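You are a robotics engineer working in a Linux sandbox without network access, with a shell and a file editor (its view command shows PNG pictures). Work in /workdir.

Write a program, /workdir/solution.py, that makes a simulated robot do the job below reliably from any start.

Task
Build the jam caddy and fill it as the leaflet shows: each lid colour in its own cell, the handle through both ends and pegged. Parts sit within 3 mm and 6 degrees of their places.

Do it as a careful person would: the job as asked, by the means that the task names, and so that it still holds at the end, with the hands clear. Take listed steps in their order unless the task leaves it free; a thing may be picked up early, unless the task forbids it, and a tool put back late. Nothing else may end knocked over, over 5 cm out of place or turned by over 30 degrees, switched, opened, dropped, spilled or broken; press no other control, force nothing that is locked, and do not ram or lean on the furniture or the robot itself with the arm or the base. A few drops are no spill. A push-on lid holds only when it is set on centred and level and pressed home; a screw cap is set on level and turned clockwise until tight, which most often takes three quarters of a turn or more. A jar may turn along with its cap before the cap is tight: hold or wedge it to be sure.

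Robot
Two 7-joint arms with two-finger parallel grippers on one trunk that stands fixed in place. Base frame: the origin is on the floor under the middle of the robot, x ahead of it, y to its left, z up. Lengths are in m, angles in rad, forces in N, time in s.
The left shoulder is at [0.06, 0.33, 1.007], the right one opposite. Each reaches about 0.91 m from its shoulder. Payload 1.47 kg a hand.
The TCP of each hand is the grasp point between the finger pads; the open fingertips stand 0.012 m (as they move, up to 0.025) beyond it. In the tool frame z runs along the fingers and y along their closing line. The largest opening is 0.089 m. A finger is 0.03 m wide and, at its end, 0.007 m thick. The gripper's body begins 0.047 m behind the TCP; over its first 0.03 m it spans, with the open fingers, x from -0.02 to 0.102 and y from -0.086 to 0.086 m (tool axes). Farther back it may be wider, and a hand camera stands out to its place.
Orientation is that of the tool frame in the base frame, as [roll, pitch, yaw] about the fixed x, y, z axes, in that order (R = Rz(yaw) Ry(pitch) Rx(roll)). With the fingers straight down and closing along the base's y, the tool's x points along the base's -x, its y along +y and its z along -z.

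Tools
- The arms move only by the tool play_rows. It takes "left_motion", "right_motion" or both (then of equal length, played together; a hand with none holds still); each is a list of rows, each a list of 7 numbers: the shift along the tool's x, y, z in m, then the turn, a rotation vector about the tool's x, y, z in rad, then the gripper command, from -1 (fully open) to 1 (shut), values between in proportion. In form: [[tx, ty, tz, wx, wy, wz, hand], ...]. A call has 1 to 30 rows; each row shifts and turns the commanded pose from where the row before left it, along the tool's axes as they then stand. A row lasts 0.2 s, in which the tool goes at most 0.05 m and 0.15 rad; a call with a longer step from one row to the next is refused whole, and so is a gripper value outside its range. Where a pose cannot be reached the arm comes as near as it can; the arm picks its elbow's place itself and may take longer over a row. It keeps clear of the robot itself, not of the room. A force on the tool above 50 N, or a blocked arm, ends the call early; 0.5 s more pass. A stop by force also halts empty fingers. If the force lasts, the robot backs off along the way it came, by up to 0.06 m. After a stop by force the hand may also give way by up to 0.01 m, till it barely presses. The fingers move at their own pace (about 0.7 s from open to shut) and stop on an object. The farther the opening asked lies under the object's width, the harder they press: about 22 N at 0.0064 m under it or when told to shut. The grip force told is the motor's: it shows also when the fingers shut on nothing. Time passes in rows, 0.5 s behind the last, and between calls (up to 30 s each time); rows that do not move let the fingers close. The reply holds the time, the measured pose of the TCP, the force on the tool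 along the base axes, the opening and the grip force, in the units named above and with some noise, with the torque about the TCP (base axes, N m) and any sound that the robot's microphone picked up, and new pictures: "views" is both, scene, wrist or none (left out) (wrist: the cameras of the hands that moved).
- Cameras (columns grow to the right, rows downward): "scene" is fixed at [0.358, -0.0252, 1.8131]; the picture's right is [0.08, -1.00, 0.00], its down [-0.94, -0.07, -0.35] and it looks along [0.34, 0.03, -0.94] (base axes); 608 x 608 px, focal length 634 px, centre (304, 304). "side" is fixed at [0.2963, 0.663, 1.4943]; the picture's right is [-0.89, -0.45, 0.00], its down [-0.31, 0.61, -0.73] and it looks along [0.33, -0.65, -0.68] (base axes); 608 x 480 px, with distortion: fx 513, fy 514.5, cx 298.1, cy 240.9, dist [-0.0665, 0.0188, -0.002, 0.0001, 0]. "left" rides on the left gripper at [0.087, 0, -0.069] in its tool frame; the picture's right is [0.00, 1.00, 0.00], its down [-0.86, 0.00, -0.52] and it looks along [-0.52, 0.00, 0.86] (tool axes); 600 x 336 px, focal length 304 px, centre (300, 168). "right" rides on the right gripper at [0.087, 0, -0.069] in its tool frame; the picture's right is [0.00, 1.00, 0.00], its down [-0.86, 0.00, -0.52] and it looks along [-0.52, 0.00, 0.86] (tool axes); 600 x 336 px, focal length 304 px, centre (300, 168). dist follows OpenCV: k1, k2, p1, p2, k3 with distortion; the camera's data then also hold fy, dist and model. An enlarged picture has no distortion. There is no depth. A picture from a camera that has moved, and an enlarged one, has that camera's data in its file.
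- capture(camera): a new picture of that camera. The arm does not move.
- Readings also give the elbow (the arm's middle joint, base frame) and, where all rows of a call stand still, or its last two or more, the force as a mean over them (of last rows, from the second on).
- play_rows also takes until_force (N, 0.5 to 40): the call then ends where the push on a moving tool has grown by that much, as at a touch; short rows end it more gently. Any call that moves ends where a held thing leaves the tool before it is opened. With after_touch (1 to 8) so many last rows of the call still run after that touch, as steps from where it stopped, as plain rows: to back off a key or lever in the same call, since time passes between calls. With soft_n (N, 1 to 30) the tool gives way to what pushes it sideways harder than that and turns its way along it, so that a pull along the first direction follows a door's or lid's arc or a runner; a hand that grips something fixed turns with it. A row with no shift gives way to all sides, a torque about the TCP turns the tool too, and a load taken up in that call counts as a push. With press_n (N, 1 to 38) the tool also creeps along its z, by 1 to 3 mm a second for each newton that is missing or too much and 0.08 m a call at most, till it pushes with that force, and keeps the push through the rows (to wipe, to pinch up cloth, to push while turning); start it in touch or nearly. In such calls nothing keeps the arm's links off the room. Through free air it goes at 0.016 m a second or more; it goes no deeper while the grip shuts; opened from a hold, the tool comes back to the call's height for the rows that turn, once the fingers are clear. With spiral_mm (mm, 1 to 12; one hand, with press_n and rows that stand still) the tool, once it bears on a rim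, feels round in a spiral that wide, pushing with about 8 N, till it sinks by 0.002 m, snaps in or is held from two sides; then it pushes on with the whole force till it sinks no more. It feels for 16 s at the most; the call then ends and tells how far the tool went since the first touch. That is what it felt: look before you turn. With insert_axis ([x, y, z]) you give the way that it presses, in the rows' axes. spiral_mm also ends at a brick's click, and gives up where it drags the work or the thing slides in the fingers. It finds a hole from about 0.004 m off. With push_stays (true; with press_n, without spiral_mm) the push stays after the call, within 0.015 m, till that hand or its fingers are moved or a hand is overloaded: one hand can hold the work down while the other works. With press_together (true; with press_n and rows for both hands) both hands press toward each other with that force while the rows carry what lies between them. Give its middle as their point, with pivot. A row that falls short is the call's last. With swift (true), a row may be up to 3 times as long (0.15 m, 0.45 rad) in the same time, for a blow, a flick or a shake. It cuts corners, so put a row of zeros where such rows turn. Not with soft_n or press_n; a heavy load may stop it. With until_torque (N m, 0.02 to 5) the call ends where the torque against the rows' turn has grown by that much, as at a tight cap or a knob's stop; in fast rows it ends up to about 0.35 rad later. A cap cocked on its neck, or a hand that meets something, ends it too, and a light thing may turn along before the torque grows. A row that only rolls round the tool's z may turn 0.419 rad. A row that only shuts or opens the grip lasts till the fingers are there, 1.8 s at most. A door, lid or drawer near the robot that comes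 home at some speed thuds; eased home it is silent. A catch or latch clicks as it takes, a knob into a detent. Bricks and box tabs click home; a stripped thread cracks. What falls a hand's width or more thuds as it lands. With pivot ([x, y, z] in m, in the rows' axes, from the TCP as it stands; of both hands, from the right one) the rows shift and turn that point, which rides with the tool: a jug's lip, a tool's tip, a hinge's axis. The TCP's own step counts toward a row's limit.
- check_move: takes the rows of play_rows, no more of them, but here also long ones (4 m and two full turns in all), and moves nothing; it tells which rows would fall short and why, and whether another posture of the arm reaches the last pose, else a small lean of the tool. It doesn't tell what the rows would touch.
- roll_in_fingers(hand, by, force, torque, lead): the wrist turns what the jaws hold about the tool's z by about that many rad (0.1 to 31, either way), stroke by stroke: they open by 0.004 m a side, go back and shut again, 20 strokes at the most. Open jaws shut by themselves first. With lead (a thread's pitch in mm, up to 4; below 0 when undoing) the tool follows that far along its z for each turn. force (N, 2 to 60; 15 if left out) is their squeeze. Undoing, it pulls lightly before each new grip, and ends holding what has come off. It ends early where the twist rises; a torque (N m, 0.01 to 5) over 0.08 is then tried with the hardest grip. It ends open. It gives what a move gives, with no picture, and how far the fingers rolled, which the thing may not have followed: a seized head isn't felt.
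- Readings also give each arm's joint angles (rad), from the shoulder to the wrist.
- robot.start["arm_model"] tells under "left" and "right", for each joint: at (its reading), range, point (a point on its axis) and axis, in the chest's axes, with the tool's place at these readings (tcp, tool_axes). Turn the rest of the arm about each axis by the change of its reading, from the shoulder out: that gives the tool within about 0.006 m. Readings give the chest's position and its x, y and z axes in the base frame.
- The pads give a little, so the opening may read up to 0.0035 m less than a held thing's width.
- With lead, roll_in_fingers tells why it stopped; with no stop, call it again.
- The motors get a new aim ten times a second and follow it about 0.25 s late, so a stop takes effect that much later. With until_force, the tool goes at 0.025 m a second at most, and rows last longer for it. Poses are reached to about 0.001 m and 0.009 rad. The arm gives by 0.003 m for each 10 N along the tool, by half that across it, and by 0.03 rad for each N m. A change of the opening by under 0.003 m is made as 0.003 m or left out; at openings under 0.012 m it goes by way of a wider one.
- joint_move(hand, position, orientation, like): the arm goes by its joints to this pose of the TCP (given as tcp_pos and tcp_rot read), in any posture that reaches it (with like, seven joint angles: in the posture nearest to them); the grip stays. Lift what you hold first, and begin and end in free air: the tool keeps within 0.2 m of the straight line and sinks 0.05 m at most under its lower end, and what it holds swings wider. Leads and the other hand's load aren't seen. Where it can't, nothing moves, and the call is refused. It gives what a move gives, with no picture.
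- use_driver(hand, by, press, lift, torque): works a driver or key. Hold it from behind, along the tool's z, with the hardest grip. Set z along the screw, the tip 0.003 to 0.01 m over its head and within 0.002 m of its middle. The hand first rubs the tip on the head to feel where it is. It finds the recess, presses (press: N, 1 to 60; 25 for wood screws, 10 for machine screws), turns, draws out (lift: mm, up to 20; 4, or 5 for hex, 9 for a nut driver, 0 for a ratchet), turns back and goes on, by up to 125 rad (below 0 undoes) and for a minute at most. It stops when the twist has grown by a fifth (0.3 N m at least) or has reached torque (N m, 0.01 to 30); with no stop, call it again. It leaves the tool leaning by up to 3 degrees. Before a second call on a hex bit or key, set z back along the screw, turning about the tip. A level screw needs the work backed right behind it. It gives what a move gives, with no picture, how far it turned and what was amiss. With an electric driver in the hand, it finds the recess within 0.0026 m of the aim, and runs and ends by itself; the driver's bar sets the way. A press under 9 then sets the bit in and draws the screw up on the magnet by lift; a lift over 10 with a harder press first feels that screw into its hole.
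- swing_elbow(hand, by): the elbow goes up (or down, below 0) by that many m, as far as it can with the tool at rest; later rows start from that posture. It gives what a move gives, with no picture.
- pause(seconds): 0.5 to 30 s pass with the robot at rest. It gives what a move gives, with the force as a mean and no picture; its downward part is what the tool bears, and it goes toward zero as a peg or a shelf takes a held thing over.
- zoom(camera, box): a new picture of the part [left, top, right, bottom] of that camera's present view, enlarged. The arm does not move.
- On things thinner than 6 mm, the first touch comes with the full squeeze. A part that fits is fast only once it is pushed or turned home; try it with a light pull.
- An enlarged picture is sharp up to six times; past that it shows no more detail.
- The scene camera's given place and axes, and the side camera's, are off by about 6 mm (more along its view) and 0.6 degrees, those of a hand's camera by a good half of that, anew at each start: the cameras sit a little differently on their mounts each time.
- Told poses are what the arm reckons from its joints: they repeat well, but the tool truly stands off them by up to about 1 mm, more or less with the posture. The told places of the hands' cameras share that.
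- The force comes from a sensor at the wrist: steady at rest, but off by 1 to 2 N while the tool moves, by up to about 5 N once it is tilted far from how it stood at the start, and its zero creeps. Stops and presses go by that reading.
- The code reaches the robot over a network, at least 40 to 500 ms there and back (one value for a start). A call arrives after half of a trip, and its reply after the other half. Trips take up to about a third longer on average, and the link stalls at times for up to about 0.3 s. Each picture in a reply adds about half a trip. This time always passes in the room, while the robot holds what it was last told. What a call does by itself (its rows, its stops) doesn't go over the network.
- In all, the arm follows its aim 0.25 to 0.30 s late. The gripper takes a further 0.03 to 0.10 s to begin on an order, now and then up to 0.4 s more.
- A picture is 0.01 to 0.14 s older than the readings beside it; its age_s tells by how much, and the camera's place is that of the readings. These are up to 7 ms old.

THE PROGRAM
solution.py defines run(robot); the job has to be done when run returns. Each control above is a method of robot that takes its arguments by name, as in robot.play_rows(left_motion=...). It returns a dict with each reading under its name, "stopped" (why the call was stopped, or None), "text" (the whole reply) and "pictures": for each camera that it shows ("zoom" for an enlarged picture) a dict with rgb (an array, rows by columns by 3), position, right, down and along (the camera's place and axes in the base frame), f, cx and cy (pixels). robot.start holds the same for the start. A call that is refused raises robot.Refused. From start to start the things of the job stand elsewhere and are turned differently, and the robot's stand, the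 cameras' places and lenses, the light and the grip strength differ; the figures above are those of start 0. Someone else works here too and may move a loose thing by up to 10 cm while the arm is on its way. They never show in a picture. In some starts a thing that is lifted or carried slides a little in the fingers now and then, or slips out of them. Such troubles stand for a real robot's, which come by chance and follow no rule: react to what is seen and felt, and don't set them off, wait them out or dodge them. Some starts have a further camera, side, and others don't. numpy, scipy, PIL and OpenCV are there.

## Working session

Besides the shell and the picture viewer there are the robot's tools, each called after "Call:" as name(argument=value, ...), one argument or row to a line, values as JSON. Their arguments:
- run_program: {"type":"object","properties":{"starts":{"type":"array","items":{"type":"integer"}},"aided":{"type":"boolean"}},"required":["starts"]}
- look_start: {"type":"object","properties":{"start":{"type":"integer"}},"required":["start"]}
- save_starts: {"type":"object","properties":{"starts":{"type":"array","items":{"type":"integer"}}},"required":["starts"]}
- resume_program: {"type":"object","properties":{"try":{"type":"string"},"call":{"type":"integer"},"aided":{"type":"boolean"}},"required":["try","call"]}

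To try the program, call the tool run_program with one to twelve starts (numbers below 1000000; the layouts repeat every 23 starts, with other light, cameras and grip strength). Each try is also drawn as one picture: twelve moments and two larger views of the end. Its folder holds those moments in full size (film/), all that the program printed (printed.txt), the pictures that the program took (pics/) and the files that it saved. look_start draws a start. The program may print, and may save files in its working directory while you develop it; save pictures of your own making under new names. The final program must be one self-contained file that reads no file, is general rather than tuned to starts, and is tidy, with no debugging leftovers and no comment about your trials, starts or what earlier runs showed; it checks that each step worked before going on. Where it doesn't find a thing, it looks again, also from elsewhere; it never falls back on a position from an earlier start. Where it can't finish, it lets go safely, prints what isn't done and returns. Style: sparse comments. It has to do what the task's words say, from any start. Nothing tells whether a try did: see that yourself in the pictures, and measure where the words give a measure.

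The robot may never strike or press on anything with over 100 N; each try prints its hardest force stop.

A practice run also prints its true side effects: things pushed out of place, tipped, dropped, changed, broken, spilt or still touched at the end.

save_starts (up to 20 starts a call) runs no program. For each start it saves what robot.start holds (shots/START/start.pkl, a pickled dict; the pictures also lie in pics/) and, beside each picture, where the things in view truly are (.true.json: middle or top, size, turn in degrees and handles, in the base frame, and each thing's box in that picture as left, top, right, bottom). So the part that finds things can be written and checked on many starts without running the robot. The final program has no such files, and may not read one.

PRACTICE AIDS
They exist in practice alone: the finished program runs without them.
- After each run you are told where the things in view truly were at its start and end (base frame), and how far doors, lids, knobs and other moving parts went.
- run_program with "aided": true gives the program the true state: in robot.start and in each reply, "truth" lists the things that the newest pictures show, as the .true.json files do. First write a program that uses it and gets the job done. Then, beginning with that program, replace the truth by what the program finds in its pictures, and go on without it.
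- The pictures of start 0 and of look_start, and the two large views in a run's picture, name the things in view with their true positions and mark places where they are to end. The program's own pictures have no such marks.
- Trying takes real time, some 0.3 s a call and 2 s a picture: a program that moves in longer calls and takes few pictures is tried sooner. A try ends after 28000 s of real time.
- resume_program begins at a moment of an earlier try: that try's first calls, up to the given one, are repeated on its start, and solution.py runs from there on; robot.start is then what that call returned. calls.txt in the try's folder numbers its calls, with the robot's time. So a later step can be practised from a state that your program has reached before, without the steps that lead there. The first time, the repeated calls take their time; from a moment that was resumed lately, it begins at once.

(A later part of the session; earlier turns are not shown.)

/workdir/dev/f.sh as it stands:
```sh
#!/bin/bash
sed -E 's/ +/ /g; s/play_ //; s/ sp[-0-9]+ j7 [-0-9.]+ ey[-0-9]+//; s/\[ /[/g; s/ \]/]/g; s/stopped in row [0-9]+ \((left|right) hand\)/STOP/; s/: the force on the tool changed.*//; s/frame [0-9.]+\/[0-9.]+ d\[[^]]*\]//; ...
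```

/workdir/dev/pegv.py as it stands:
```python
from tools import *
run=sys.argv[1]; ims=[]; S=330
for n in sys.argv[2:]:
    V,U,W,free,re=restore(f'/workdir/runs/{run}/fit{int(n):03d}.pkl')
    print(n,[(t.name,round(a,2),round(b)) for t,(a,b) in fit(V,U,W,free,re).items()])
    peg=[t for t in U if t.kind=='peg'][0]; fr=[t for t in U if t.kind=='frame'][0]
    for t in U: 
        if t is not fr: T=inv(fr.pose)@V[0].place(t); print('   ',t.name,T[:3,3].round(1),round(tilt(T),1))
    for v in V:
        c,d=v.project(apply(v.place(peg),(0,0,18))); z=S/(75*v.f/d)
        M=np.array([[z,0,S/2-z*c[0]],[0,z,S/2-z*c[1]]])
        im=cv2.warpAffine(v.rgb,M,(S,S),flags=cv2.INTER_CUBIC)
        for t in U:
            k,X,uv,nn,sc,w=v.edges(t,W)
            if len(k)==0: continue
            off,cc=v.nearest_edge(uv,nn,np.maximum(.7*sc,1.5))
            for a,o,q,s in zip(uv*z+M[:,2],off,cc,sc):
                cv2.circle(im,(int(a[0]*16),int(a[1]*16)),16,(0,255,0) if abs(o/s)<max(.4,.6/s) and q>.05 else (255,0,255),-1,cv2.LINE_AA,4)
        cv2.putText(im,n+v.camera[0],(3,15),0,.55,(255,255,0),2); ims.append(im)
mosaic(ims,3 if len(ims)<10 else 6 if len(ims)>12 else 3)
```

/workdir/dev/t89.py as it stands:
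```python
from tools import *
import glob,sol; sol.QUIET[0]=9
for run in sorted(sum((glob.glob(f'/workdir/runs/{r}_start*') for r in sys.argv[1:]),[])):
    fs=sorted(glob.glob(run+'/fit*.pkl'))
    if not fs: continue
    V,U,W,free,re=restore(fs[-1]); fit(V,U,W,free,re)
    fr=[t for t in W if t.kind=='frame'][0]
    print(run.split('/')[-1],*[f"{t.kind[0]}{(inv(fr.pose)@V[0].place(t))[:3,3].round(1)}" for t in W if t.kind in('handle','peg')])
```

Call:
run_program(
  starts=[154,155,161,162,163,164,165,166,167,168,169,170],
  aided=true,
)

```text
start 154: the program ran to its end; ended at 980 s after 608 calls; force stops 0; side effects: none; picture: runs/037_start154/film.png
truly, at the start (base frame, m): caddy frame middle [0.726, 0.056, 0.795], turned -89.0 degrees; side slat middle [0.571, 0.353, 0.748], turned -89.0 degrees; side slat middle [0.626, 0.354, 0.748], turned -89.0 degrees; long divider middle [0.684, 0.355, 0.748], turned -89.0 degrees; short divider middle [0.742, 0.426, 0.748], turned -89.0 degrees; short divider middle [0.744, 0.281, 0.748], turned -89.0 degrees; strawberry jam jar middle [0.671, -0.24, 0.76], turned -114.0 degrees; apricot jam jar middle [0.587, -0.327, 0.76], turned -97.0 degrees; plum jam jar middle [0.67, -0.155, 0.76], turned -80.0 degrees; gooseberry jam jar middle [0.586, -0.242, 0.76], turned -113.0 degrees; blueberry jam jar middle [0.672, -0.325, 0.76], turned -96.0 degrees; lemon jam jar middle [0.585, -0.157, 0.76], turned -79.0 degrees; handle bar middle [0.751, -0.234, 0.749], turned -89.0 degrees; peg middle [0.578, 0.213, 0.752], turned -89.0 degrees; peg middle [0.648, 0.214, 0.752], turned -89.0 degrees
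truly, at the end (base frame, m): caddy frame middle [0.603, 0.048, 0.795], turned -91.0 degrees; side slat middle [0.663, 0.047, 0.756], turned -91.0 degrees; side slat middle [0.544, 0.049, 0.756], turned -91.0 degrees; long divider middle [0.603, 0.048, 0.756], turned -91.0 degrees; short divider middle [0.603, 0.02, 0.756], turned 180.0 degrees; short divider middle [0.603, 0.075, 0.756], turned -1.0 degrees; strawberry jam jar middle [0.573, 0.104, 0.768], turned -115.0 degrees; apricot jam jar middle [0.573, 0.049, 0.768], turned 7.0 degrees; plum jam jar middle [0.572, -0.007, 0.768], turned -82.0 degrees; gooseberry jam jar middle [0.634, 0.104, 0.768], turned -100.0 degrees; blueberry jam jar middle [0.635, 0.048, 0.768], turned 53.0 degrees; lemon jam jar middle [0.634, -0.007, 0.768], turned -81.0 degrees; handle bar middle [0.603, 0.048, 0.838], turned -91.0 degrees; peg middle [0.604, 0.15, 0.844], turned -12.0 degrees; peg middle [0.602, -0.054, 0.844], turned -45.0 degrees; cream work board middle [0.786, 0.057, 0.738], turned -89.0 degrees
The caddy is built and filled.

start 155: the program ran to its end; ended at 960 s after 636 calls; force stops 0; side effects: none; picture: runs/037_start155/film.png
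truly, at the start (base frame, m): caddy frame middle [0.713, -0.066, 0.795], turned -91.0 degrees; side slat middle [0.567, 0.237, 0.748], turned -91.0 degrees; side slat middle [0.622, 0.236, 0.748], turned -91.0 degrees; long divider middle [0.68, 0.235, 0.748], turned -91.0 degrees; short divider middle [0.74, 0.304, 0.748], turned -91.0 degrees; short divider middle [0.738, 0.159, 0.748], turned -91.0 degrees; strawberry jam jar middle [0.648, -0.36, 0.76], turned -116.0 degrees; apricot jam jar middle [0.562, -0.443, 0.76], turned -99.0 degrees; plum jam jar middle [0.649, -0.275, 0.76], turned -82.0 degrees; gooseberry jam jar middle [0.563, -0.358, 0.76], turned -115.0 degrees; blueberry jam jar middle [0.647, -0.445, 0.76], turned -98.0 degrees; lemon jam jar middle [0.564, -0.273, 0.76], turned -81.0 degrees; handle bar middle [0.728, -0.356, 0.749], turned -91.0 degrees; peg middle [0.57, 0.097, 0.752], turned -91.0 degrees; peg middle [0.64, 0.095, 0.752], turned -91.0 degrees; cream work board middle [0.773, -0.067, 0.738], turned -91.0 degrees
truly, at the end (base frame, m): caddy frame middle [0.584, -0.063, 0.795], turned -90.0 degrees; side slat middle [0.643, -0.064, 0.756], turned -90.0 degrees; side slat middle [0.525, -0.063, 0.756], turned -90.0 degrees; long divider middle [0.584, -0.063, 0.756], turned -91.0 degrees; short divider middle [0.584, -0.035, 0.756], turned 0.0 degrees; short divider middle [0.583, -0.09, 0.756], turned 0.0 degrees; strawberry jam jar middle [0.554, -0.007, 0.768], turned -115.0 degrees; apricot jam jar middle [0.554, -0.063, 0.768], turned -67.0 degrees; plum jam jar middle [0.553, -0.118, 0.768], turned -83.0 degrees; gooseberry jam jar middle [0.615, -0.007, 0.768], turned -85.0 degrees; blueberry jam jar middle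 [0.616, -0.062, 0.768], turned 61.0 degrees; lemon jam jar middle [0.614, -0.118, 0.768], turned -77.0 degrees; handle bar middle [0.584, -0.064, 0.838], turned 90.0 degrees; peg middle [0.584, 0.037, 0.844], turned -44.0 degrees; peg middle [0.584, -0.166, 0.844], turned -25.0 degrees; cream work board middle [0.773, -0.067, 0.738], turned -91.0 degrees
Trying again: the blue jar has slipped from the fingers.
The caddy is built and filled.

start 161: the program ran to its end; ended at 1289 s after 684 calls; force stops 0; side effects: none; picture: runs/037_start161/film.png
truly, at the start (base frame, m): caddy frame middle [0.746, 0.0, 0.795], turned -91.0 degrees; side slat middle [0.6, 0.302, 0.748], turned -91.0 degrees; side slat middle [0.655, 0.301, 0.748], turned -91.0 degrees; long divider middle [0.713, 0.3, 0.748], turned -91.0 degrees; short divider middle [0.772, 0.37, 0.748], turned -91.0 degrees; short divider middle [0.771, 0.225, 0.748], turned -91.0 degrees; strawberry jam jar middle [0.683, -0.294, 0.76], turned -116.0 degrees; apricot jam jar middle [0.597, -0.378, 0.76], turned -99.0 degrees; plum jam jar middle [0.684, -0.209, 0.76], turned -82.0 degrees; gooseberry jam jar middle [0.598, -0.293, 0.76], turned -115.0 degrees; blueberry jam jar middle [0.682, -0.379, 0.76], turned -98.0 degrees; lemon jam jar middle [0.599, -0.208, 0.76], turned -81.0 degrees; handle bar middle [0.763, -0.29, 0.749], turned -91.0 degrees; peg middle [0.603, 0.162, 0.752], turned -91.0 degrees; peg middle [0.673, 0.161, 0.752], turned -91.0 degrees; scrap tin middle [0.715, 0.71, 0.734], turned -90.0 degrees
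truly, at the end (base frame, m): caddy frame middle [0.628, 0.0, 0.795], turned -90.0 degrees; side slat middle [0.687, -0.001, 0.756], turned -90.0 degrees; side slat middle [0.569, 0.0, 0.756], turned -90.0 degrees; long divider middle [0.628, 0.0, 0.756], turned -90.0 degrees; short divider middle [0.628, 0.027, 0.756], turned 180.0 degrees; short divider middle [0.628, -0.028, 0.756], turned 0.0 degrees; strawberry jam jar middle [0.598, 0.057, 0.768], turned -115.0 degrees; apricot jam jar middle [0.598, 0.001, 0.768], turned -67.0 degrees; plum jam jar middle [0.598, -0.055, 0.768], turned -83.0 degrees; gooseberry jam jar middle [0.661, 0.054, 0.768], turned -101.0 degrees; blueberry jam jar middle [0.658, -0.001, 0.768], turned 54.0 degrees; lemon jam jar middle [0.659, -0.056, 0.768], turned -76.0 degrees; handle bar middle [0.628, -0.001, 0.838], turned -90.0 degrees; peg middle [0.628, 0.101, 0.844], turned -173.0 degrees; peg middle [0.627, -0.102, 0.844], turned -65.0 degrees; cream work board middle [0.806, -0.001, 0.738], turned -91.0 degrees
Trying again: the blue jar has slipped from the fingers.
The caddy is built and filled.

start 162: the program ran to its end; ended at 1042 s after 670 calls; force stops 0; side effects: none; picture: runs/037_start162/film.png
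truly, at the start (base frame, m): caddy frame middle [0.743, 0.02, 0.795], turned -87.0 degrees; side slat middle [0.576, 0.311, 0.748], turned -87.0 degrees; side slat middle [0.631, 0.314, 0.748], turned -87.0 degrees; long divider middle [0.689, 0.317, 0.748], turned -87.0 degrees; short divider middle [0.744, 0.39, 0.748], turned -87.0 degrees; short divider middle [0.752, 0.245, 0.748], turned -87.0 degrees; strawberry jam jar middle [0.7, -0.278, 0.76], turned -112.0 degrees; apricot jam jar middle [0.62, -0.368, 0.76], turned -95.0 degrees; plum jam jar middle [0.695, -0.193, 0.76], turned -78.0 degrees; gooseberry jam jar middle [0.615, -0.283, 0.76], turned -111.0 degrees; blueberry jam jar middle [0.705, -0.363, 0.76], turned -94.0 degrees; lemon jam jar middle [0.61, -0.198, 0.76], turned -77.0 degrees; handle bar middle [0.779, -0.269, 0.749], turned -87.0 degrees; peg middle [0.589, 0.171, 0.752], turned -87.0 degrees; peg middle [0.659, 0.175, 0.752], turned -87.0 degrees
truly, at the end (base frame, m): caddy frame middle [0.616, 0.006, 0.795], turned -90.0 degrees; side slat middle [0.676, 0.006, 0.756], turned -90.0 degrees; side slat middle [0.557, 0.005, 0.756], turned -90.0 degrees; long divider middle [0.616, 0.006, 0.756], turned -90.0 degrees; short divider middle [0.616, -0.022, 0.756], turned -180.0 degrees; short divider middle [0.615, 0.033, 0.756], turned 0.0 degrees; strawberry jam jar middle [0.586, 0.061, 0.768], turned -114.0 degrees; apricot jam jar middle [0.586, 0.005, 0.768], turned -68.0 degrees; plum jam jar middle [0.586, -0.049, 0.768], turned -83.0 degrees; gooseberry jam jar middle [0.648, 0.061, 0.768], turned -100.0 degrees; blueberry jam jar middle [0.647, 0.006, 0.768], turned 53.0 degrees; lemon jam jar middle [0.648, -0.05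, 0.768], turned -76.0 degrees; handle bar middle [0.617, 0.006, 0.838], turned -90.0 degrees; peg middle [0.616, 0.108, 0.844], turned -40.0 degrees; peg middle [0.617, -0.097, 0.844], turned -44.0 degrees; cream work board middle [0.803, 0.023, 0.738], turned -87.0 degrees
Trying again: the fingers do not get hold of the purple jar.
Trying again: the purple jar has slipped from the fingers.
The caddy is built and filled.

start 163: the program ran to its end; ended at 960 s after 700 calls; force stops 0; side effects: none; picture: runs/037_start163/film.png
truly, at the start (base frame, m): caddy frame middle [0.716, 0.061, 0.795], turned -89.0 degrees; side slat middle [0.559, 0.357, 0.748], turned -89.0 degrees; side slat middle [0.614, 0.359, 0.748], turned -89.0 degrees; long divider middle [0.672, 0.36, 0.748], turned -89.0 degrees; short divider middle [0.73, 0.431, 0.748], turned -89.0 degrees; short divider middle [0.733, 0.286, 0.748], turned -89.0 degrees; strawberry jam jar middle [0.662, -0.236, 0.76], turned -114.0 degrees; apricot jam jar middle [0.579, -0.322, 0.76], turned -97.0 degrees; plum jam jar middle [0.66, -0.151, 0.76], turned -80.0 degrees; gooseberry jam jar middle [0.577, -0.237, 0.76], turned -113.0 degrees; blueberry jam jar middle [0.664, -0.321, 0.76], turned -96.0 degrees; lemon jam jar middle [0.575, -0.152, 0.76], turned -79.0 degrees; handle bar middle [0.742, -0.229, 0.749], turned -89.0 degrees; peg middle [0.567, 0.218, 0.752], turned -89.0 degrees; peg middle [0.637, 0.219, 0.752], turned -89.0 degrees
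truly, at the end (base frame, m): caddy frame middle [0.597, 0.058, 0.795], turned -90.0 degrees; side slat middle [0.657, 0.058, 0.756], turned -90.0 degrees; side slat middle [0.539, 0.058, 0.756], turned -90.0 degrees; long divider middle [0.598, 0.058, 0.756], turned -90.0 degrees; short divider middle [0.598, 0.03, 0.756], turned 180.0 degrees; short divider middle [0.597, 0.085, 0.756], turned 0.0 degrees; strawberry jam jar middle [0.567, 0.114, 0.768], turned -115.0 degrees; apricot jam jar middle [0.566, 0.06, 0.768], turned 7.0 degrees; plum jam jar middle [0.567, 0.004, 0.768], turned -82.0 degrees; gooseberry jam jar middle [0.629, 0.115, 0.768], turned -99.0 degrees; blueberry jam jar middle [0.629, 0.059, 0.768], turned 52.0 degrees; lemon jam jar middle [0.629, 0.004, 0.768], turned -79.0 degrees; handle bar middle [0.598, 0.058, 0.838], turned -90.0 degrees; peg middle [0.598, 0.16, 0.844], turned -44.0 degrees; peg middle [0.597, -0.045, 0.844], turned -45.0 degrees; cream work board middle [0.776, 0.062, 0.738], turned -89.0 degrees
The caddy is built and filled.

start 164: the program ran to its end; ended at 1234 s after 765 calls; force stops 0; side effects: none; picture: runs/037_start164/film.png
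truly, at the start (base frame, m): caddy frame middle [0.745, -0.028, 0.795], turned -92.0 degrees; side slat middle [0.606, 0.277, 0.748], turned -92.0 degrees; side slat middle [0.661, 0.275, 0.748], turned -92.0 degrees; long divider middle [0.719, 0.273, 0.748], turned -92.0 degrees; short divider middle [0.78, 0.341, 0.748], turned -92.0 degrees; short divider middle [0.775, 0.196, 0.748], turned -92.0 degrees; strawberry jam jar middle [0.675, -0.321, 0.76], turned -117.0 degrees; apricot jam jar middle [0.587, -0.403, 0.76], turned -100.0 degrees; plum jam jar middle [0.678, -0.236, 0.76], turned -83.0 degrees; gooseberry jam jar middle [0.59, -0.318, 0.76], turned -116.0 degrees; blueberry jam jar middle [0.672, -0.406, 0.76], turned -99.0 degrees; lemon jam jar middle [0.593, -0.233, 0.76], turned -82.0 degrees; handle bar middle [0.755, -0.319, 0.749], turned -92.0 degrees; peg middle [0.606, 0.137, 0.752], turned -92.0 degrees; peg middle [0.676, 0.134, 0.752], turned -92.0 degrees
truly, at the end (base frame, m): caddy frame middle [0.632, -0.014, 0.795], turned -90.0 degrees; side slat middle [0.692, -0.014, 0.756], turned -90.0 degrees; side slat middle [0.573, -0.013, 0.756], turned -90.0 degrees; long divider middle [0.632, -0.014, 0.756], turned -90.0 degrees; short divider middle [0.632, 0.013, 0.756], turned 180.0 degrees; short divider middle [0.632, -0.042, 0.756], turned 0.0 degrees; strawberry jam jar middle [0.602, 0.043, 0.768], turned -115.0 degrees; apricot jam jar middle [0.603, -0.012, 0.768], turned 7.0 degrees; plum jam jar middle [0.601, -0.069, 0.768], turned -81.0 degrees; gooseberry jam jar middle [0.663, 0.043, 0.768], turned -100.0 degrees; blueberry jam jar middle [0.664, -0.013, 0.768], turned -97.0 degrees; lemon jam jar middle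 [0.664, -0.069, 0.768], turned -80.0 degrees; handle bar middle [0.632, -0.014, 0.838], turned 89.0 degrees; peg middle [0.633, 0.088, 0.844], turned 73.0 degrees; peg middle [0.631, -0.115, 0.844], turned -42.0 degrees; cream work board middle [0.805, -0.03, 0.738], turned -92.0 degrees
Trying again: the peg does not sit in its place.
Trying again: the handle has shifted.
Trying again: the peg does not sit in its place.
Trying again: the handle has shifted.
The caddy is built and filled.

start 165: the program ran to its end; ended at 1061 s after 713 calls; force stops 0; side effects: none; picture: runs/037_start165/film.png
truly, at the start (base frame, m): caddy frame middle [0.731, -0.01, 0.795], turned -92.0 degrees; side slat middle [0.589, 0.294, 0.748], turned -92.0 degrees; side slat middle [0.644, 0.293, 0.748], turned -92.0 degrees; long divider middle [0.702, 0.291, 0.748], turned -92.0 degrees; short divider middle [0.763, 0.36, 0.748], turned -92.0 degrees; short divider middle [0.759, 0.215, 0.748], turned -92.0 degrees; strawberry jam jar middle [0.663, -0.303, 0.76], turned -117.0 degrees; apricot jam jar middle [0.576, -0.386, 0.76], turned -100.0 degrees; plum jam jar middle [0.665, -0.218, 0.76], turned -83.0 degrees; gooseberry jam jar middle [0.578, -0.301, 0.76], turned -116.0 degrees; blueberry jam jar middle [0.661, -0.388, 0.76], turned -99.0 degrees; lemon jam jar middle [0.58, -0.216, 0.76], turned -82.0 degrees; handle bar middle [0.743, -0.3, 0.749], turned -92.0 degrees; peg middle [0.59, 0.154, 0.752], turned -92.0 degrees; peg middle [0.66, 0.152, 0.752], turned -92.0 degrees
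truly, at the end (base frame, m): caddy frame middle [0.613, -0.006, 0.795], turned -91.0 degrees; side slat middle [0.672, -0.007, 0.756], turned -91.0 degrees; side slat middle [0.554, -0.004, 0.756], turned -91.0 degrees; long divider middle [0.613, -0.006, 0.756], turned -91.0 degrees; short divider middle [0.614, 0.022, 0.756], turned 178.0 degrees; short divider middle [0.612, -0.034, 0.756], turned -1.0 degrees; strawberry jam jar middle [0.584, 0.051, 0.768], turned -117.0 degrees; apricot jam jar middle [0.583, -0.006, 0.768], turned -69.0 degrees; plum jam jar middle [0.582, -0.061, 0.768], turned -83.0 degrees; gooseberry jam jar middle [0.645, 0.049, 0.768], turned -100.0 degrees; blueberry jam jar middle [0.644, -0.006, 0.768], turned 66.0 degrees; lemon jam jar middle [0.643, -0.063, 0.768], turned -81.0 degrees; handle bar middle [0.613, -0.006, 0.838], turned -92.0 degrees; peg middle [0.616, 0.096, 0.844], turned -44.0 degrees; peg middle [0.61, -0.108, 0.844], turned -57.0 degrees; cream work board middle [0.791, -0.011, 0.738], turned -92.0 degrees
The caddy is built and filled.

start 166: the program ran to its end; ended at 967 s after 610 calls; force stops 0; side effects: none; picture: runs/037_start166/film.png
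truly, at the start (base frame, m): caddy frame middle [0.724, -0.043, 0.795], turned -93.0 degrees; side slat middle [0.588, 0.264, 0.748], turned -93.0 degrees; side slat middle [0.643, 0.261, 0.748], turned -93.0 degrees; long divider middle [0.7, 0.259, 0.748], turned -93.0 degrees; short divider middle [0.763, 0.326, 0.748], turned -93.0 degrees; short divider middle [0.756, 0.181, 0.748], turned -93.0 degrees; strawberry jam jar middle [0.65, -0.335, 0.76], turned -118.0 degrees; apricot jam jar middle [0.561, -0.416, 0.76], turned -101.0 degrees; plum jam jar middle [0.654, -0.25, 0.76], turned -84.0 degrees; gooseberry jam jar middle [0.565, -0.331, 0.76], turned -117.0 degrees; blueberry jam jar middle [0.646, -0.419, 0.76], turned -100.0 degrees; lemon jam jar middle [0.569, -0.246, 0.76], turned -83.0 degrees; handle bar middle [0.73, -0.333, 0.749], turned -93.0 degrees; peg middle [0.586, 0.124, 0.752], turned -93.0 degrees; peg middle [0.656, 0.121, 0.752], turned -93.0 degrees; cream work board middle [0.784, -0.045, 0.738], turned -93.0 degrees
truly, at the end (base frame, m): caddy frame middle [0.607, -0.028, 0.795], turned -90.0 degrees; side slat middle [0.666, -0.029, 0.756], turned -90.0 degrees; side slat middle [0.548, -0.028, 0.756], turned -90.0 degrees; long divider middle [0.607, -0.028, 0.756], turned -90.0 degrees; short divider middle [0.607, 0.0, 0.756], turned 180.0 degrees; short divider middle [0.607, -0.056, 0.756], turned 0.0 degrees; strawberry jam jar middle [0.576, 0.028, 0.768], turned -115.0 degrees; apricot jam jar middle [0.576, -0.027, 0.768], turned 24.0 degrees; plum jam jar middle [0.576, -0.083, 0.768], turned -79.0 degrees; gooseberry jam jar middle [0.638, 0.028, 0.768], turned -100.0 degrees; blueberry jam jar middle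 [0.638, -0.028, 0.768], turned 68.0 degrees; lemon jam jar middle [0.639, -0.084, 0.768], turned -82.0 degrees; handle bar middle [0.607, -0.029, 0.838], turned 90.0 degrees; peg middle [0.607, 0.072, 0.844], turned -43.0 degrees; peg middle [0.607, -0.131, 0.844], turned -56.0 degrees; cream work board middle [0.784, -0.045, 0.738], turned -93.0 degrees
The caddy is built and filled.

start 167: the program ran to its end; ended at 1363 s after 836 calls; force stops 0; side effects: none; picture: runs/037_start167/film.png
truly, at the start (base frame, m): caddy frame middle [0.742, 0.018, 0.795], turned -89.0 degrees; side slat middle [0.589, 0.316, 0.748], turned -89.0 degrees; side slat middle [0.644, 0.317, 0.748], turned -89.0 degrees; long divider middle [0.702, 0.317, 0.748], turned -89.0 degrees; short divider middle [0.76, 0.388, 0.748], turned -89.0 degrees; short divider middle [0.761, 0.243, 0.748], turned -89.0 degrees; strawberry jam jar middle [0.685, -0.278, 0.76], turned -114.0 degrees; apricot jam jar middle [0.601, -0.364, 0.76], turned -97.0 degrees; plum jam jar middle [0.684, -0.193, 0.76], turned -80.0 degrees; gooseberry jam jar middle [0.6, -0.279, 0.76], turned -113.0 degrees; blueberry jam jar middle [0.686, -0.363, 0.76], turned -96.0 degrees; lemon jam jar middle [0.599, -0.194, 0.76], turned -79.0 degrees; handle bar middle [0.765, -0.272, 0.749], turned -89.0 degrees; peg middle [0.595, 0.176, 0.752], turned -89.0 degrees; peg middle [0.665, 0.177, 0.752], turned -89.0 degrees
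truly, at the end (base frame, m): caddy frame middle [0.621, 0.015, 0.795], turned -90.0 degrees; side slat middle [0.681, 0.015, 0.756], turned -90.0 degrees; side slat middle [0.562, 0.015, 0.756], turned -90.0 degrees; long divider middle [0.622, 0.014, 0.756], turned -90.0 degrees; short divider middle [0.621, -0.013, 0.756], turned 180.0 degrees; short divider middle [0.622, 0.042, 0.756], turned 0.0 degrees; strawberry jam jar middle [0.592, 0.071, 0.768], turned -111.0 degrees; apricot jam jar middle [0.591, 0.015, 0.768], turned -67.0 degrees; plum jam jar middle [0.59, -0.04, 0.768], turned -79.0 degrees; gooseberry jam jar middle [0.653, 0.071, 0.768], turned -97.0 degrees; blueberry jam jar middle [0.652, 0.015, 0.768], turned 56.0 degrees; lemon jam jar middle [0.653, -0.04, 0.768], turned -79.0 degrees; handle bar middle [0.621, 0.015, 0.838], turned -90.0 degrees; peg middle [0.622, 0.116, 0.844], turned -51.0 degrees; peg middle [0.62, -0.087, 0.844], turned -60.0 degrees; cream work board middle [0.802, 0.018, 0.738], turned -89.0 degrees
Trying again: the frame does not match its pictures.
Trying again: the slat has slipped from the fingers.
Trying again: the short divider has slipped from the fingers.
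Trying again: the short divider does not pass to the other hand.
Trying again: the short divider does not pass to the other hand.
Trying again: the short divider does not pass to the other hand.
The caddy is built and filled.

start 168: the program ran to its end; ended at 887 s after 635 calls; force stops 0; side effects: none; picture: runs/037_start168/film.png
truly, at the start (base frame, m): caddy frame middle [0.737, -0.038, 0.795], turned -92.0 degrees; side slat middle [0.597, 0.267, 0.748], turned -92.0 degrees; side slat middle [0.652, 0.265, 0.748], turned -92.0 degrees; long divider middle [0.71, 0.263, 0.748], turned -92.0 degrees; short divider middle [0.772, 0.331, 0.748], turned -92.0 degrees; short divider middle [0.767, 0.186, 0.748], turned -92.0 degrees; strawberry jam jar middle [0.667, -0.331, 0.76], turned -117.0 degrees; apricot jam jar middle [0.579, -0.413, 0.76], turned -100.0 degrees; plum jam jar middle [0.67, -0.246, 0.76], turned -83.0 degrees; gooseberry jam jar middle [0.582, -0.328, 0.76], turned -116.0 degrees; blueberry jam jar middle [0.664, -0.416, 0.76], turned -99.0 degrees; lemon jam jar middle [0.585, -0.243, 0.76], turned -82.0 degrees; handle bar middle [0.747, -0.329, 0.749], turned -92.0 degrees; peg middle [0.597, 0.127, 0.752], turned -92.0 degrees; peg middle [0.667, 0.124, 0.752], turned -92.0 degrees; scrap tin middle [0.715, 0.71, 0.734], turned -90.0 degrees
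truly, at the end (base frame, m): caddy frame middle [0.609, -0.031, 0.795], turned -90.0 degrees; side slat middle [0.668, -0.031, 0.756], turned -90.0 degrees; side slat middle [0.549, -0.03, 0.756], turned -90.0 degrees; long divider middle [0.608, -0.031, 0.756], turned -90.0 degrees; short divider middle [0.608, -0.003, 0.756], turned -179.0 degrees; short divider middle [0.609, -0.059, 0.756], turned 0.0 degrees; strawberry jam jar middle [0.578, 0.026, 0.768], turned -116.0 degrees; apricot jam jar middle [0.577, -0.03, 0.768], turned -72.0 degrees; plum jam jar middle [0.578, -0.085, 0.768], turned -81.0 degrees; gooseberry jam jar middle [0.64, 0.026, 0.768], turned -100.0 degrees; blueberry jam jar middle [0.639, -0.029, 0.768], turned 64.0 degrees; lemon jam jar middle [0.641, -0.086, 0.768], turned -81.0 degrees; handle bar middle [0.608, -0.03, 0.838], turned -90.0 degrees; peg middle [0.608, 0.072, 0.844], turned 163.0 degrees; peg middle [0.608, -0.132, 0.844], turned -75.0 degrees; cream work board middle [0.797, -0.04, 0.738], turned -92.0 degrees
The caddy is built and filled.

start 169: the program ran to its end; ended at 860 s after 599 calls; force stops 0; side effects: none; picture: runs/037_start169/film.png
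truly, at the start (base frame, m): caddy frame middle [0.732, -0.077, 0.795], turned -93.0 degrees; side slat middle [0.601, 0.231, 0.748], turned -93.0 degrees; side slat middle [0.656, 0.228, 0.748], turned -93.0 degrees; long divider middle [0.714, 0.224, 0.748], turned -93.0 degrees; short divider middle [0.777, 0.291, 0.748], turned -93.0 degrees; short divider middle [0.768, 0.146, 0.748], turned -93.0 degrees; strawberry jam jar middle [0.655, -0.368, 0.76], turned -118.0 degrees; apricot jam jar middle [0.564, -0.448, 0.76], turned -101.0 degrees; plum jam jar middle [0.66, -0.283, 0.76], turned -84.0 degrees; gooseberry jam jar middle [0.57, -0.363, 0.76], turned -117.0 degrees; blueberry jam jar middle [0.649, -0.453, 0.76], turned -100.0 degrees; lemon jam jar middle [0.575, -0.278, 0.76], turned -83.0 degrees; handle bar middle [0.735, -0.368, 0.749], turned -93.0 degrees; peg middle [0.597, 0.091, 0.752], turned -93.0 degrees; peg middle [0.667, 0.087, 0.752], turned -93.0 degrees; cream work board middle [0.792, -0.081, 0.738], turned -93.0 degrees
truly, at the end (base frame, m): caddy frame middle [0.615, -0.071, 0.795], turned -90.0 degrees; side slat middle [0.674, -0.071, 0.756], turned -90.0 degrees; side slat middle [0.556, -0.071, 0.756], turned -90.0 degrees; long divider middle [0.615, -0.071, 0.756], turned -90.0 degrees; short divider middle [0.615, -0.044, 0.756], turned -180.0 degrees; short divider middle [0.615, -0.099, 0.756], turned 0.0 degrees; strawberry jam jar middle [0.584, -0.015, 0.768], turned -115.0 degrees; apricot jam jar middle [0.585, -0.07, 0.768], turned -67.0 degrees; plum jam jar middle [0.585, -0.126, 0.768], turned -83.0 degrees; gooseberry jam jar middle [0.646, -0.015, 0.768], turned -85.0 degrees; blueberry jam jar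 middle [0.646, -0.071, 0.768], turned 65.0 degrees; lemon jam jar middle [0.647, -0.126, 0.768], turned -79.0 degrees; handle bar middle [0.615, -0.07, 0.838], turned 90.0 degrees; peg middle [0.616, 0.032, 0.844], turned -38.0 degrees; peg middle [0.614, -0.172, 0.844], turned -43.0 degrees; cream work board middle [0.792, -0.081, 0.738], turned -93.0 degrees
The caddy is built and filled.

start 170: the program ran to its end; ended at 982 s after 594 calls; force stops 0; side effects: jc gooseberry on the floor; picture: runs/037_start170/film.png
truly, at the start (base frame, m): caddy frame middle [0.743, -0.07, 0.795], turned -93.0 degrees; side slat middle [0.607, 0.236, 0.748], turned -93.0 degrees; side slat middle [0.662, 0.234, 0.748], turned -93.0 degrees; long divider middle [0.72, 0.231, 0.748], turned -93.0 degrees; short divider middle [0.782, 0.298, 0.748], turned -93.0 degrees; short divider middle [0.776, 0.154, 0.748], turned -93.0 degrees; strawberry jam jar middle [0.67, -0.362, 0.76], turned -118.0 degrees; apricot jam jar middle [0.581, -0.443, 0.76], turned -101.0 degrees; plum jam jar middle [0.674, -0.277, 0.76], turned -84.0 degrees; gooseberry jam jar middle [0.585, -0.358, 0.76], turned -117.0 degrees; blueberry jam jar middle [0.666, -0.447, 0.76], turned -100.0 degrees; lemon jam jar middle [0.589, -0.273, 0.76], turned -83.0 degrees; handle bar middle [0.75, -0.361, 0.749], turned -93.0 degrees; peg middle [0.606, 0.096, 0.752], turned -93.0 degrees; peg middle [0.676, 0.093, 0.752], turned -93.0 degrees
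truly, at the end (base frame, m): caddy frame middle [0.633, -0.069, 0.795], turned -90.0 degrees; side slat middle [0.693, -0.069, 0.756], turned -90.0 degrees; side slat middle [0.574, -0.069, 0.756], turned -90.0 degrees; long divider middle [0.634, -0.069, 0.756], turned -90.0 degrees; short divider middle [0.634, -0.042, 0.756], turned -180.0 degrees; short divider middle [0.634, -0.097, 0.756], turned 0.0 degrees; strawberry jam jar middle [0.603, -0.012, 0.768], turned -114.0 degrees; apricot jam jar middle [0.604, -0.068, 0.768], turned 9.0 degrees; plum jam jar middle [0.603, -0.124, 0.768], turned -82.0 degrees; gooseberry jam jar middle [0.335, -0.359, 0.027], turned -92.0 degrees; blueberry jam jar middle [0.665, -0.07, 0.768], turned 83.0 degrees; lemon jam jar middle [0.665, -0.123, 0.768], turned -80.0 degrees; handle bar middle [0.75, -0.361, 0.749], turned -93.0 degrees; peg middle [0.606, 0.096, 0.752], turned -93.0 degrees; peg middle [0.676, 0.093, 0.752], turned -93.0 degrees; cream work board middle [0.803, -0.073, 0.738], turned -93.0 degrees
Trying again: the green jar has slipped from the fingers.
Trying again: the green jar is not to be found.
Trying again: the green jar is not to be found.
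Trying again: the green jar is not to be found.
Trying again: the green jar is not to be found.
Not done, because the green jar is not to be found. Still to be set in: green jar, handle, peg, peg.
```

```bash
cd /workdir && rm dev/askew; n=$(grep -n "TROUBLE the green jar has slipped" runs/037_start170/log.txt | head -1 | cut -d: -f1); sed -n "$((n-22)),$((n+12))p" runs/037_start170/log.txt | dev/f.sh 170; cd dev; python t89.py 037
```

```text
release right frame [call 387, 1556s]
 #388 r (670.0,-78.1,812.7 h-59.72 t160.3) w54.0 F[-0.23 0.15 0.13] 
 #389 r (670.2,-78.2,858.6 h-59.84 t160.3) w54.0 F[-0.1 0. -0.2] 
 #390 r (669.8,-77.9,859.0 h-59.72 t160.3) w88.8 F[0.06 -0.09 -0.09] 
 fit65  blue jar 0.93/284 d[0.04 0.02 -0.02 0.01 -0.03 0.07]
 => blue jar (31.6,-1.1,8.0 h0.00 t0.2) misfit 1.4
set_in green jar [call 393, 1584s]
choose green jar [call 393, 1584s]
 -> right 45.0 (583.7,-366.4,803.6 h-106.38 t160.0) slant False held [-17.55 -0. 71. -116.4 116.4 -20.53]
 #394 l (541.6,124.9,974.1 h-64.10 t157.7) w88.8 F[-0.3 -1.2 0.4] 
 #395 r (583.7,-367.3,877.1 h-106.34 t159.7) w88.8 F[-0.4 0.1 -0.2] 
 sight145 green jar r30 True 0.96 0.83 (585.1,-358.7,730.7 h-1.67 t0.0) moved 1.0
 #397 r (583.9,-366.9,877.5 h-106.31 t159.8) w60.7 F[-0.34 0.14 -0.17] 
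 #398 r (583.6,-365.0,839.4 h-106.33 t159.7) w60.7 F[-0.3 -0.1 -0.1] 
 sight146 green jar r0 True 0.96 0.86 (585.0,-358.8,730.6 h-2.35 t0.0) moved 0.6
 #400 r (583.2,-365.1,803.5 h-106.29 t159.8) w60.7 F[-0.3 0.1 0.] 6 
 #401 r (582.9,-365.1,803.9 h-106.29 t159.8) w45.6 F[-0.27 0.04 -0.02] 
 #402 r (583.2,-365.1,829.0 h-106.31 t159.8) w45.6 F[-0.5 0.1 -1.7] 12 
 #403 r (583.2,-365.9,880.0 h-106.31 t159.8) w43.7 F[-0.3 -0.3 -0.1] 
seat right green jar [call 403, 1631s]
 #404 r (582.8,-365.6,884.4 h-106.44 t159.8) w0.0 F[-0.2 0. -0.8] STOP: the held thing left the tool; the commanded thud
TROUBLE the green jar has slipped from the fingers
clear_hands [call 404, 1633s]
 #405 r (582.9,-365.5,884.0 h-106.35 t159.8) w19.9 F[-0.14 -0.09 -0.33] 
 #406 r (582.5,-365.5,912.5 h-106.35 t159.8) w19.9 F[-0.4 0.1 -0.4] 10 
 #407 r (399.4,-150.0,908.6 h-89.82 t179.8) w19.9 F[0. -0.4 -0.2] 
 #408 joint r (399.8,-150.2,850.1 h-89.82 t179.9) w19.9 F[0.3 0. 0.1] 
 #409 r (399.7,-150.3,850.2 h-89.82 t179.9) w88.8 F[0.29 0.11 0.] 
 #410 l (541.7,124.5,974.1 h-64.11 t157.8) w88.8 F[-0.06 -0.8 -0.11] 
 #411 l (541.7,124.5,974.1 h-64.11 t157.8) w88.8 F[-0.08 -0.81 -0.13] 10 
 #412 l (409.2,146.8,911.6 h103.11 t178.4) w88.8 F[-0.6 -0.2 0.3] 
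 #413 l (400.6,149.7,907.6 h89.82 t179.9) w88.8 F[-0.3 -0.7 0.1] 
 #414 swing l (400.3,149.5,907.7 h89.82 t180.0) w88.8 F[-0.1 -0.7 0.1] 
 #415 joint l (400.3,150.0,849.5 h89.93 t179.8) w88.8 F[-0.4 -0.6 0.] 
037_start154 h[ -0.2   0.1 100.8] p[  -0.7 -102.5   94. ] p[ -1.  102.1  95.2]
037_start155 h[-0.1 -1.2 99.9] p[ -1.6 100.2  94. ] p[   1.1 -103.1   94. ]
037_start161 h[ -0.3  -0.4 100.7] p[ -1.2 101.5  94.6] p[  -0.8 -102.3   93.9]
037_start162 h[ 0.3 -0.  99.8] p[   0.8 -102.3   94.1] p[ -0.1 102.3  94. ]
037_start163 h[ -0.   -0.4 100.6] p[  -1.4 -103.3   94.2] p[  0.2 100.4  94.4]
037_start164 h[ -0.2   0.  100.5] p[  -1.  -102.6   93.8] p[  0.3 101.5  94.2]
037_start165 h[ -0.4  -0.1 100.1] p[ -0.3 101.   94.5] p[  -1.4 -102.2   94. ]
037_start166 h[-0.2 -0.7 99.7] p[  -0.5 -102.8   93.8] p[ -1.  101.2  94.2]
037_start167 h[ -0.4   0.2 100.7] p[  -0.7 -102.    93.9] p[ -1.  101.7  94.3]
037_start168 h[ -0.6   0.3 100.5] p[ -1.1 102.8  94.4] p[  -2.1 -101.4   94.1]
037_start169 h[-0.2  0.5 99.7] p[  -1.6 -101.5   94.1] p[ -0.  102.7  94. ]
037_start170 h[ 117.8 -291.6    9.8] p[-27.6 165.3   0.8] p[ 42.5 162.4   0.8]
```

View /workdir/runs/037_start170/film.png

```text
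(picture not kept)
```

```bash
cd /workdir && n=$(grep -n "TROUBLE" runs/037_start164/log.txt | head -1 | cut -d: -f1); sed -n "$((n-42)),$((n+2))p" runs/037_start164/log.txt | dev/f.sh 170; grep -n "TROUBLE" runs/037_start164/log.txt
```

```text
 sight182 peg r30 True 0.96 0.98 (606.0,137.0,732.0 h-2.00 t0.0) moved 1.8
 #486 l (602.7,152.5,859.9 h103.44 t159.5) w29.5 F[0.34 -0.27 -0.26] 
 #487 l (602.9,150.1,819.9 h103.32 t159.4) w29.5 F[0.2 -0.3 -0.1] 
 sight183 peg r0 True 0.96 0.98 (606.1,136.9,732.0 h-2.00 t0.0) moved 0.1
 #489 l (602.9,150.0,784.5 h103.44 t159.4) w29.5 F[0.3 -0.2 -0.3] 6 
 #490 l (603.0,150.1,784.6 h103.44 t159.4) w14.0 F[0.28 -0.32 -0.34] 
 #491 l (603.2,150.6,809.8 h103.44 t159.5) w14.0 F[0. -0.1 -0.6] 12 
 #492 l (602.3,150.9,859.4 h103.40 t159.5) w14.0 F[0.5 -0.6 -0.5] 
seat left peg [call 492, 1879s]
 #493 l (618.8,97.6,937.1 h150.38 t159.4) w14.0 F[0.3 -0.4 -0.4] 
 settle peg 0.75 0.97 d[-0.03 3.2 2.51 2.65 -0.04 -0.]
 fit93  handle 0.83/464 d[0.02 0.07 0.19 -0.06 -0.07 0.01] peg 0.79/101 d[-0.03 -0.05 0. 0.21 -0.02 -0.]
 #497 l (620.3,97.1,930.0 h150.39 t156.4) w14.0 F[0.3 -0.3 -0.2] 
 #498 l (620.5,96.7,910.5 h150.27 t156.4) w14.0 F[0.3 -0.4 -0.5] 5 
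line_up left peg [call 498, 1899s]
 settle frame 0.72 0.00 d[-0.4 0.72 0.59 0. 0. 0.4]
 fit95  handle 0.92/424 d[0.01 0.11 0.14 -0.04 0.01 0.01] peg 0.81/106 d[0.03 -0.11 0.01 -0.07 -0.07 -0.]
 #502 l (620.4,96.8,910.2 h150.32 t158.2) w14.0 F[0.4 -0.4 -0.5] 5 
 lined [0.15 0.45 0.3 -0.04 0.01 0.12]
ease left [call 502, 1909s]
 #503 l (620.3,96.4,910.5 h150.28 t158.1) w14.0 F[0.26 -0.5 -0.4] 
 #504 l (620.5,96.0,895.6 h150.28 t158.2) w14.0 F[0.41 -0.38 -0.38] 3 
 #505 l (620.7,96.4,893.7 h150.28 t158.1) w14.0 F[0.34 -0.34 -0.43] 3 
 eased True
centre_handle left handle [call 505, 1918s]
 #506 l (620.9,96.0,886.1 h150.27 t158.1) w14.0 F[0.3 -0.2 -0.3] 3 
release left handle [call 506, 1920s]
 #507 l (620.8,96.1,886.0 h150.27 t158.1) w22.5 F[0.38 -0.37 -0.37] 
 #508 l (620.1,96.7,936.3 h150.27 t158.2) w22.5 F[0.2 -0.5 -0.4] 
 #509 l (620.6,97.3,936.1 h150.27 t158.1) w88.7 F[0.27 -0.53 -0.36] 
 settle frame 0.72 0.00 d[-0.49 0.84 0.51 0. 0. 0.47]
 settle peg 0.96 0.80 d[5.41 2.87 -0.2 -0.12 0.08 -0.05]
 fit97  handle 0.92/445 d[-0.02 -0.04 0.16 -0.01 -0.01 0.04] peg 0.97/77 d[0.2 -0.08 -0.12 -0.06 0.17 -0.03]
 #513 l (613.7,222.9,980.6 h-83.33 t155.8) w88.7 F[0.1 -0.3 -0.2] 
 settle frame 0.65 0.25 d[-0.01 1.51 -0.43 0. -0. 0.33]
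 settle handle 0.89 0.98 d[-0.36 -1.89 -0.08 0.01 0.24 -0.13]
 settle peg 0.93 0.96 d[7.51 3.93 -0.43 -0.13 0.1 0.05]
 fit99  handle 0.91/432 d[-0.01 0.12 -0.04 0.03 0.08 0.] peg 0.94/135 d[-0.21 -0.11 -0.04 -0.15 0.16 0.04]
TROUBLE the peg does not sit in its place
clear_hands [call 516, 1944s]
 #517 r (614.5,-43.3,980.3 h83.84 t156.3) w88.7 F[-0.65 0.21 0.29] 
665:TROUBLE the peg does not sit in its place
701:TROUBLE the handle has shifted
766:TROUBLE the peg does not sit in its place
802:TROUBLE the handle has shifted
```

```bash
cd /workdir && sed -n "666,815p" runs/037_start164/log.txt | dev/f.sh 130 | grep -v "^ #.*w88.[78]" | head -110; cd dev; python pegv.py 037_start164 95 97 99 | grep -v "^[0-9]"
```

```text
clear_hands [call 516, 1944s]
check_frame [call 528, 1979s]
 settle frame 0.90 0.26 d[-1.49 1. 0.89 0. 0. 0.1]
set_in peg [call 529, 1980s]
choose peg [call 529, 1980s]
 -> left 14.0 (632.8,114.8,878.0 h90.29 t159.4) slant False held [0.31 -0. 56.2 -116.4 116.4 -20.53]
 sight197 peg r30 True 0.80 0.98 (632.2,94.7,825.5 h60.28 t0.9) moved 0.4
 #534 l (633.2,115.6,953.6 h90.32 t159.5) w29.5 F[0.51 -0.04 -0.57] 
 #535 l (632.3,114.7,913.6 h90.32 t159.5) w29.5 F[0.4 -0.2 -0.3] 
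 sight198 peg r0 True 0.80 0.98 (632.5,94.5,825.5 h60.29 t0.7) moved 0.5
 #537 l (632.7,114.7,878.5 h90.32 t159.5) w29.5 F[0.4 -0.1 -0.4] 6 
 #538 l (632.7,114.8,878.4 h90.32 t159.5) w13.5 F[0.29 -0.13 -0.5] 
 #539 l (632.8,114.9,903.5 h90.36 t159.5) w13.5 F[0.3 -0.1 -0.7] 12 
 #540 l (632.5,114.6,953.0 h90.32 t159.5) w13.5 F[0.5 0. -0.7] 
seat left peg [call 540, 2014s]
 #541 l (612.7,92.7,937.5 h165.53 t160.1) w13.5 F[0.5 -0.1 -0.7] 
 settle frame 0.68 0.00 d[0.84 -0.26 0.12 0. 0. 0.36]
 settle handle 0.85 0.95 d[0.48 8.75 -0.18 0.01 -0. 0.02]
 fit101  handle 0.86/461 d[0.03 0.03 0.17 -0.01 -0.09 0.02] peg 0.87/128 d[0.03 -0.19 0.19 -0.11 -0.16 -0.01]
TROUBLE the handle has shifted
clear_hands [call 544, 2025s]
 #545 l (612.8,92.7,937.5 h165.41 t160.1) w13.5 F[0.58 0.02 -0.66] 10 
 #546 l (642.7,212.1,935.2 h165.53 t160.1) w13.5 F[0.7 -0.1 -0.7] 
check_frame [call 552, 2049s]
 settle frame 0.94 0.25 d[-1.75 0.92 0.84 0. 0. 0.1]
set_in peg [call 553, 2051s]
thread handle [call 553, 2051s]
take_end handle [call 553, 2051s]
 #554 l (544.7,107.3,968.9 h-62.39 t160.8) w13.5 F[0.5 -0.1 -0.7] 
 #556 r (631.3,-130.2,900.6 h-89.55 t170.3) w30.0 F[-0.34 0.44 0.04] 
 #557 r (632.4,-131.3,858.7 h-89.52 t170.3) w30.0 F[-0.4 0.4 0.] 6 
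 #558 r (632.5,-131.3,858.8 h-89.52 t170.3) w16.0 F[-0.44 0.43 0.15] 
 #559 r (632.8,-131.8,858.7 h-89.51 t170.0) w16.0 F[-1.1 0.6 1.7] 8 
 #560 r (633.0,-137.5,858.4 h-89.51 t170.0) w16.0 F[-0.6 1.6 2.2] 10 
 settle handle 0.98 0.83 d[0.87 0.18 -1.51 0.04 0.09 -0.27]
 fit103  handle 0.98/400 d[-0.06 0.01 0. -0.01 0.03 -0.]
release right frame [call 563, 2087s]
 #564 r (632.9,-137.6,857.4 h-89.53 t170.4) w24.0 F[-0.34 0.77 0.49] 
 #565 r (632.3,-137.5,907.6 h-89.53 t170.4) w24.0 F[-0.4 0.7 -0.4] 
seat left peg [call 568, 2114s]
 #569 l (616.5,101.2,935.3 h150.04 t160.1) w13.5 F[0.3 0. -0.6] 
 #570 l (616.5,100.9,935.7 h150.16 t160.1) w13.5 F[0.35 0.05 -0.52] 
 fit105  handle 0.85/459 d[0.01 0.06 0.2 -0.06 0.01 -0.] peg 0.79/133 d[0.06 0.17 -0.07 0.67 -0.02 -0.]
 #574 l (616.7,98.8,931.4 h150.19 t159.7) w13.5 F[0.4 0.1 -0.6] 
 #575 l (615.9,99.3,912.6 h150.19 t159.8) w13.5 F[0.4 -0.1 -0.5] 5 
line_up left peg [call 575, 2142s]
 settle frame 0.73 0.00 d[-0.79 1.06 0.44 0. -0. 0.36]
 fit107  handle 0.91/421 d[0.01 0.03 0.15 -0.02 -0.03 0.] peg 0.84/130 d[0.04 -0.12 -0.02 0.03 -0.11 -0.]
 #579 l (618.0,98.8,913.3 h150.23 t160.0) w13.5 F[0.5 -0.2 -0.7] 5 
 #580 l (615.9,99.6,910.9 h150.13 t160.9) w13.5 F[0.3 0. -0.5] 5 
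 lined [-0.21 1.28 -0.62 0.27 0.37 0.12]
ease left [call 580, 2155s]
 #581 l (616.0,99.5,910.8 h150.13 t160.9) w13.5 F[0.53 -0.13 -0.62] 
 #582 l (616.7,99.1,897.4 h150.13 t160.9) w13.5 F[0.52 -0.18 -0.66] 3 
 #583 l (616.9,99.1,894.8 h150.13 t160.9) w13.5 F[0.41 -0.23 -0.54] 3 
 eased True
centre_handle left handle [call 583, 2168s]
 #584 l (616.8,99.1,887.7 h150.16 t161.0) w13.5 F[0.7 -0.1 -0.7] 3 
release left handle [call 584, 2170s]
 #585 l (616.5,99.0,887.5 h150.16 t161.0) w21.5 F[0.59 -0.16 -0.76] 
 #586 l (617.1,99.6,937.6 h150.16 t161.0) w21.5 F[0.2 -0.3 -0.7] 
 settle frame 0.70 0.00 d[-0.27 0.69 0.64 0. 0. 0.48]
 settle peg 0.94 0.77 d[6.48 3.97 -0.21 0.13 0.31 -0.03]
 fit109  handle 0.93/438 d[-0.01 0.08 0.23 -0.04 0.08 0.04] peg 0.97/78 d[0.07 -0.07 -0.15 -0.01 0.19 -0.02]
 settle frame 0.66 0.25 d[-0.2 1.34 -0.37 0. -0. 0.37]
 settle peg 0.95 0.97 d[6.55 3.77 -0.4 -0.16 0.22 0.05]
 fit111  handle 0.90/436 d[-0.01 0.16 -0.02 0.01 0.06 0.01] peg 0.96/136 d[-0.13 -0.18 0.05 -0.2 0.09 0.04]
TROUBLE the peg does not sit in its place
clear_hands [call 594, 2196s]
check_frame [call 606, 2230s]
 settle frame 0.91 0.26 d[-1.33 1.11 0.91 -0. 0. 0.11]
set_in peg [call 607, 2232s]
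choose peg [call 607, 2232s]
 -> left 14.0 (633.6,111.7,878.1 h90.06 t159.3) slant False held [-4.38 -0. 54.49 -116.4 116.4 -20.53]
 sight219 peg r30 True 0.73 0.98 (633.4,96.5,825.6 h60.06 t0.8) moved 0.3
 #612 l (634.4,111.4,953.0 h90.23 t159.2) w29.5 F[0.28 -0.16 -0.71] 
 #613 l (633.3,111.9,913.7 h90.23 t159.2) w29.5 F[0.3 -0.1 -0.8] 
 sight220 peg r0 True 0.80 0.97 (633.5,96.3,825.5 h60.06 t0.7) moved 0.3
 #615 l (633.3,111.9,878.8 h90.23 t159.2) w29.5 F[0.2 -0.1 -0.9] 6 
 #616 l (633.2,111.9,878.7 h90.23 t159.2) w13.5 F[0.29 -0.11 -0.75] 
 #617 l (633.6,111.7,903.4 h90.27 t159.2) w13.5 F[0.4 -0.1 -0.7] 12 
 #618 l (633.2,111.9,952.6 h90.23 t159.2) w13.5 F[0.4 -0.4 -1.1] 
seat left peg [call 618, 2262s]
 #619 l (619.2,97.7,937.0 h150.08 t160.2) w13.5 F[0.3 0. -0.7] 
 settle frame 0.73 0.00 d[0.79 -0.15 -0.03 0. 0. 0.4]
 settle handle 0.83 0.96 d[0.19 7.72 -0.29 -0.01 -0.24 0.07]
 fit113  handle 0.83/465 d[0.03 0.13 0.19 0. -0.09 0.02] peg 0.79/113 d[0.06 -0.15 0.13 -0.04 -0.06 -0.]
TROUBLE the handle has shifted
clear_hands [call 622, 2273s]
 #623 l (619.3,97.8,937.0 h149.96 t160.2) w13.5 F[0.35 -0.19 -0.77] 10 
 #624 l (643.6,212.0,935.5 h149.96 t160.2) w13.5 F[0.1 -0.2 -0.9] 
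check_frame [call 630, 2301s]
 settle frame 0.95 0.25 d[-1.6 0.78 0.87 0. 0. 0.08]
set_in peg [call 631, 2303s]
thread handle [call 631, 2303s]
 fit1 frame 0.81/824.0 d[ 0.01 -0.07 -0.05  0.    0.   -0.01] handle 0.92/424.5 d[ 0.01  0.11  0.14 -0.04  0.    0.01] peg 0.81/106.68216772838707 d[ 0.02 -0.1  -0.   -0.04 -0.05 -0.  ] nudge 0.43 2.09 0.51
    handle [ -0.4  -0.4 101.2] 0.4
    peg [  0.9 101.5 129.7] 1.8
 fit2 frame 0.86/849.5 d[ 0.09 -0.05 -0.06  0.    0.   -0.02] handle 0.92/445.4470562748477 d[-0.02 -0.03  0.16 -0.02 -0.    0.04] peg 0.97/77.0 d[ 0.19 -0.08 -0.11 -0.06  0.16 -0.03] nudge 0.46 2.05 0.47
    handle [ -0.3  -0.9 101.3] 0.3
    peg [ -0.1 107.3  94.4] 0.6
 fit3 frame 0.88/1104.0 d[ 0.08 -0.26 -0.04  0.    0.   -0.01] handle 0.91/432.84852813742384 d[-0.01  0.12 -0.04  0.03  0.08  0.  ] peg 0.94/135.68216772838707 d[-0.22 -0.11 -0.04 -0.15  0.15  0.04] nudge 0.26 1.64 1.08
    handle [ -0.7  -2.7 101.2] 0.5
    peg [ -0.3 107.5  94.2] 0.7
```

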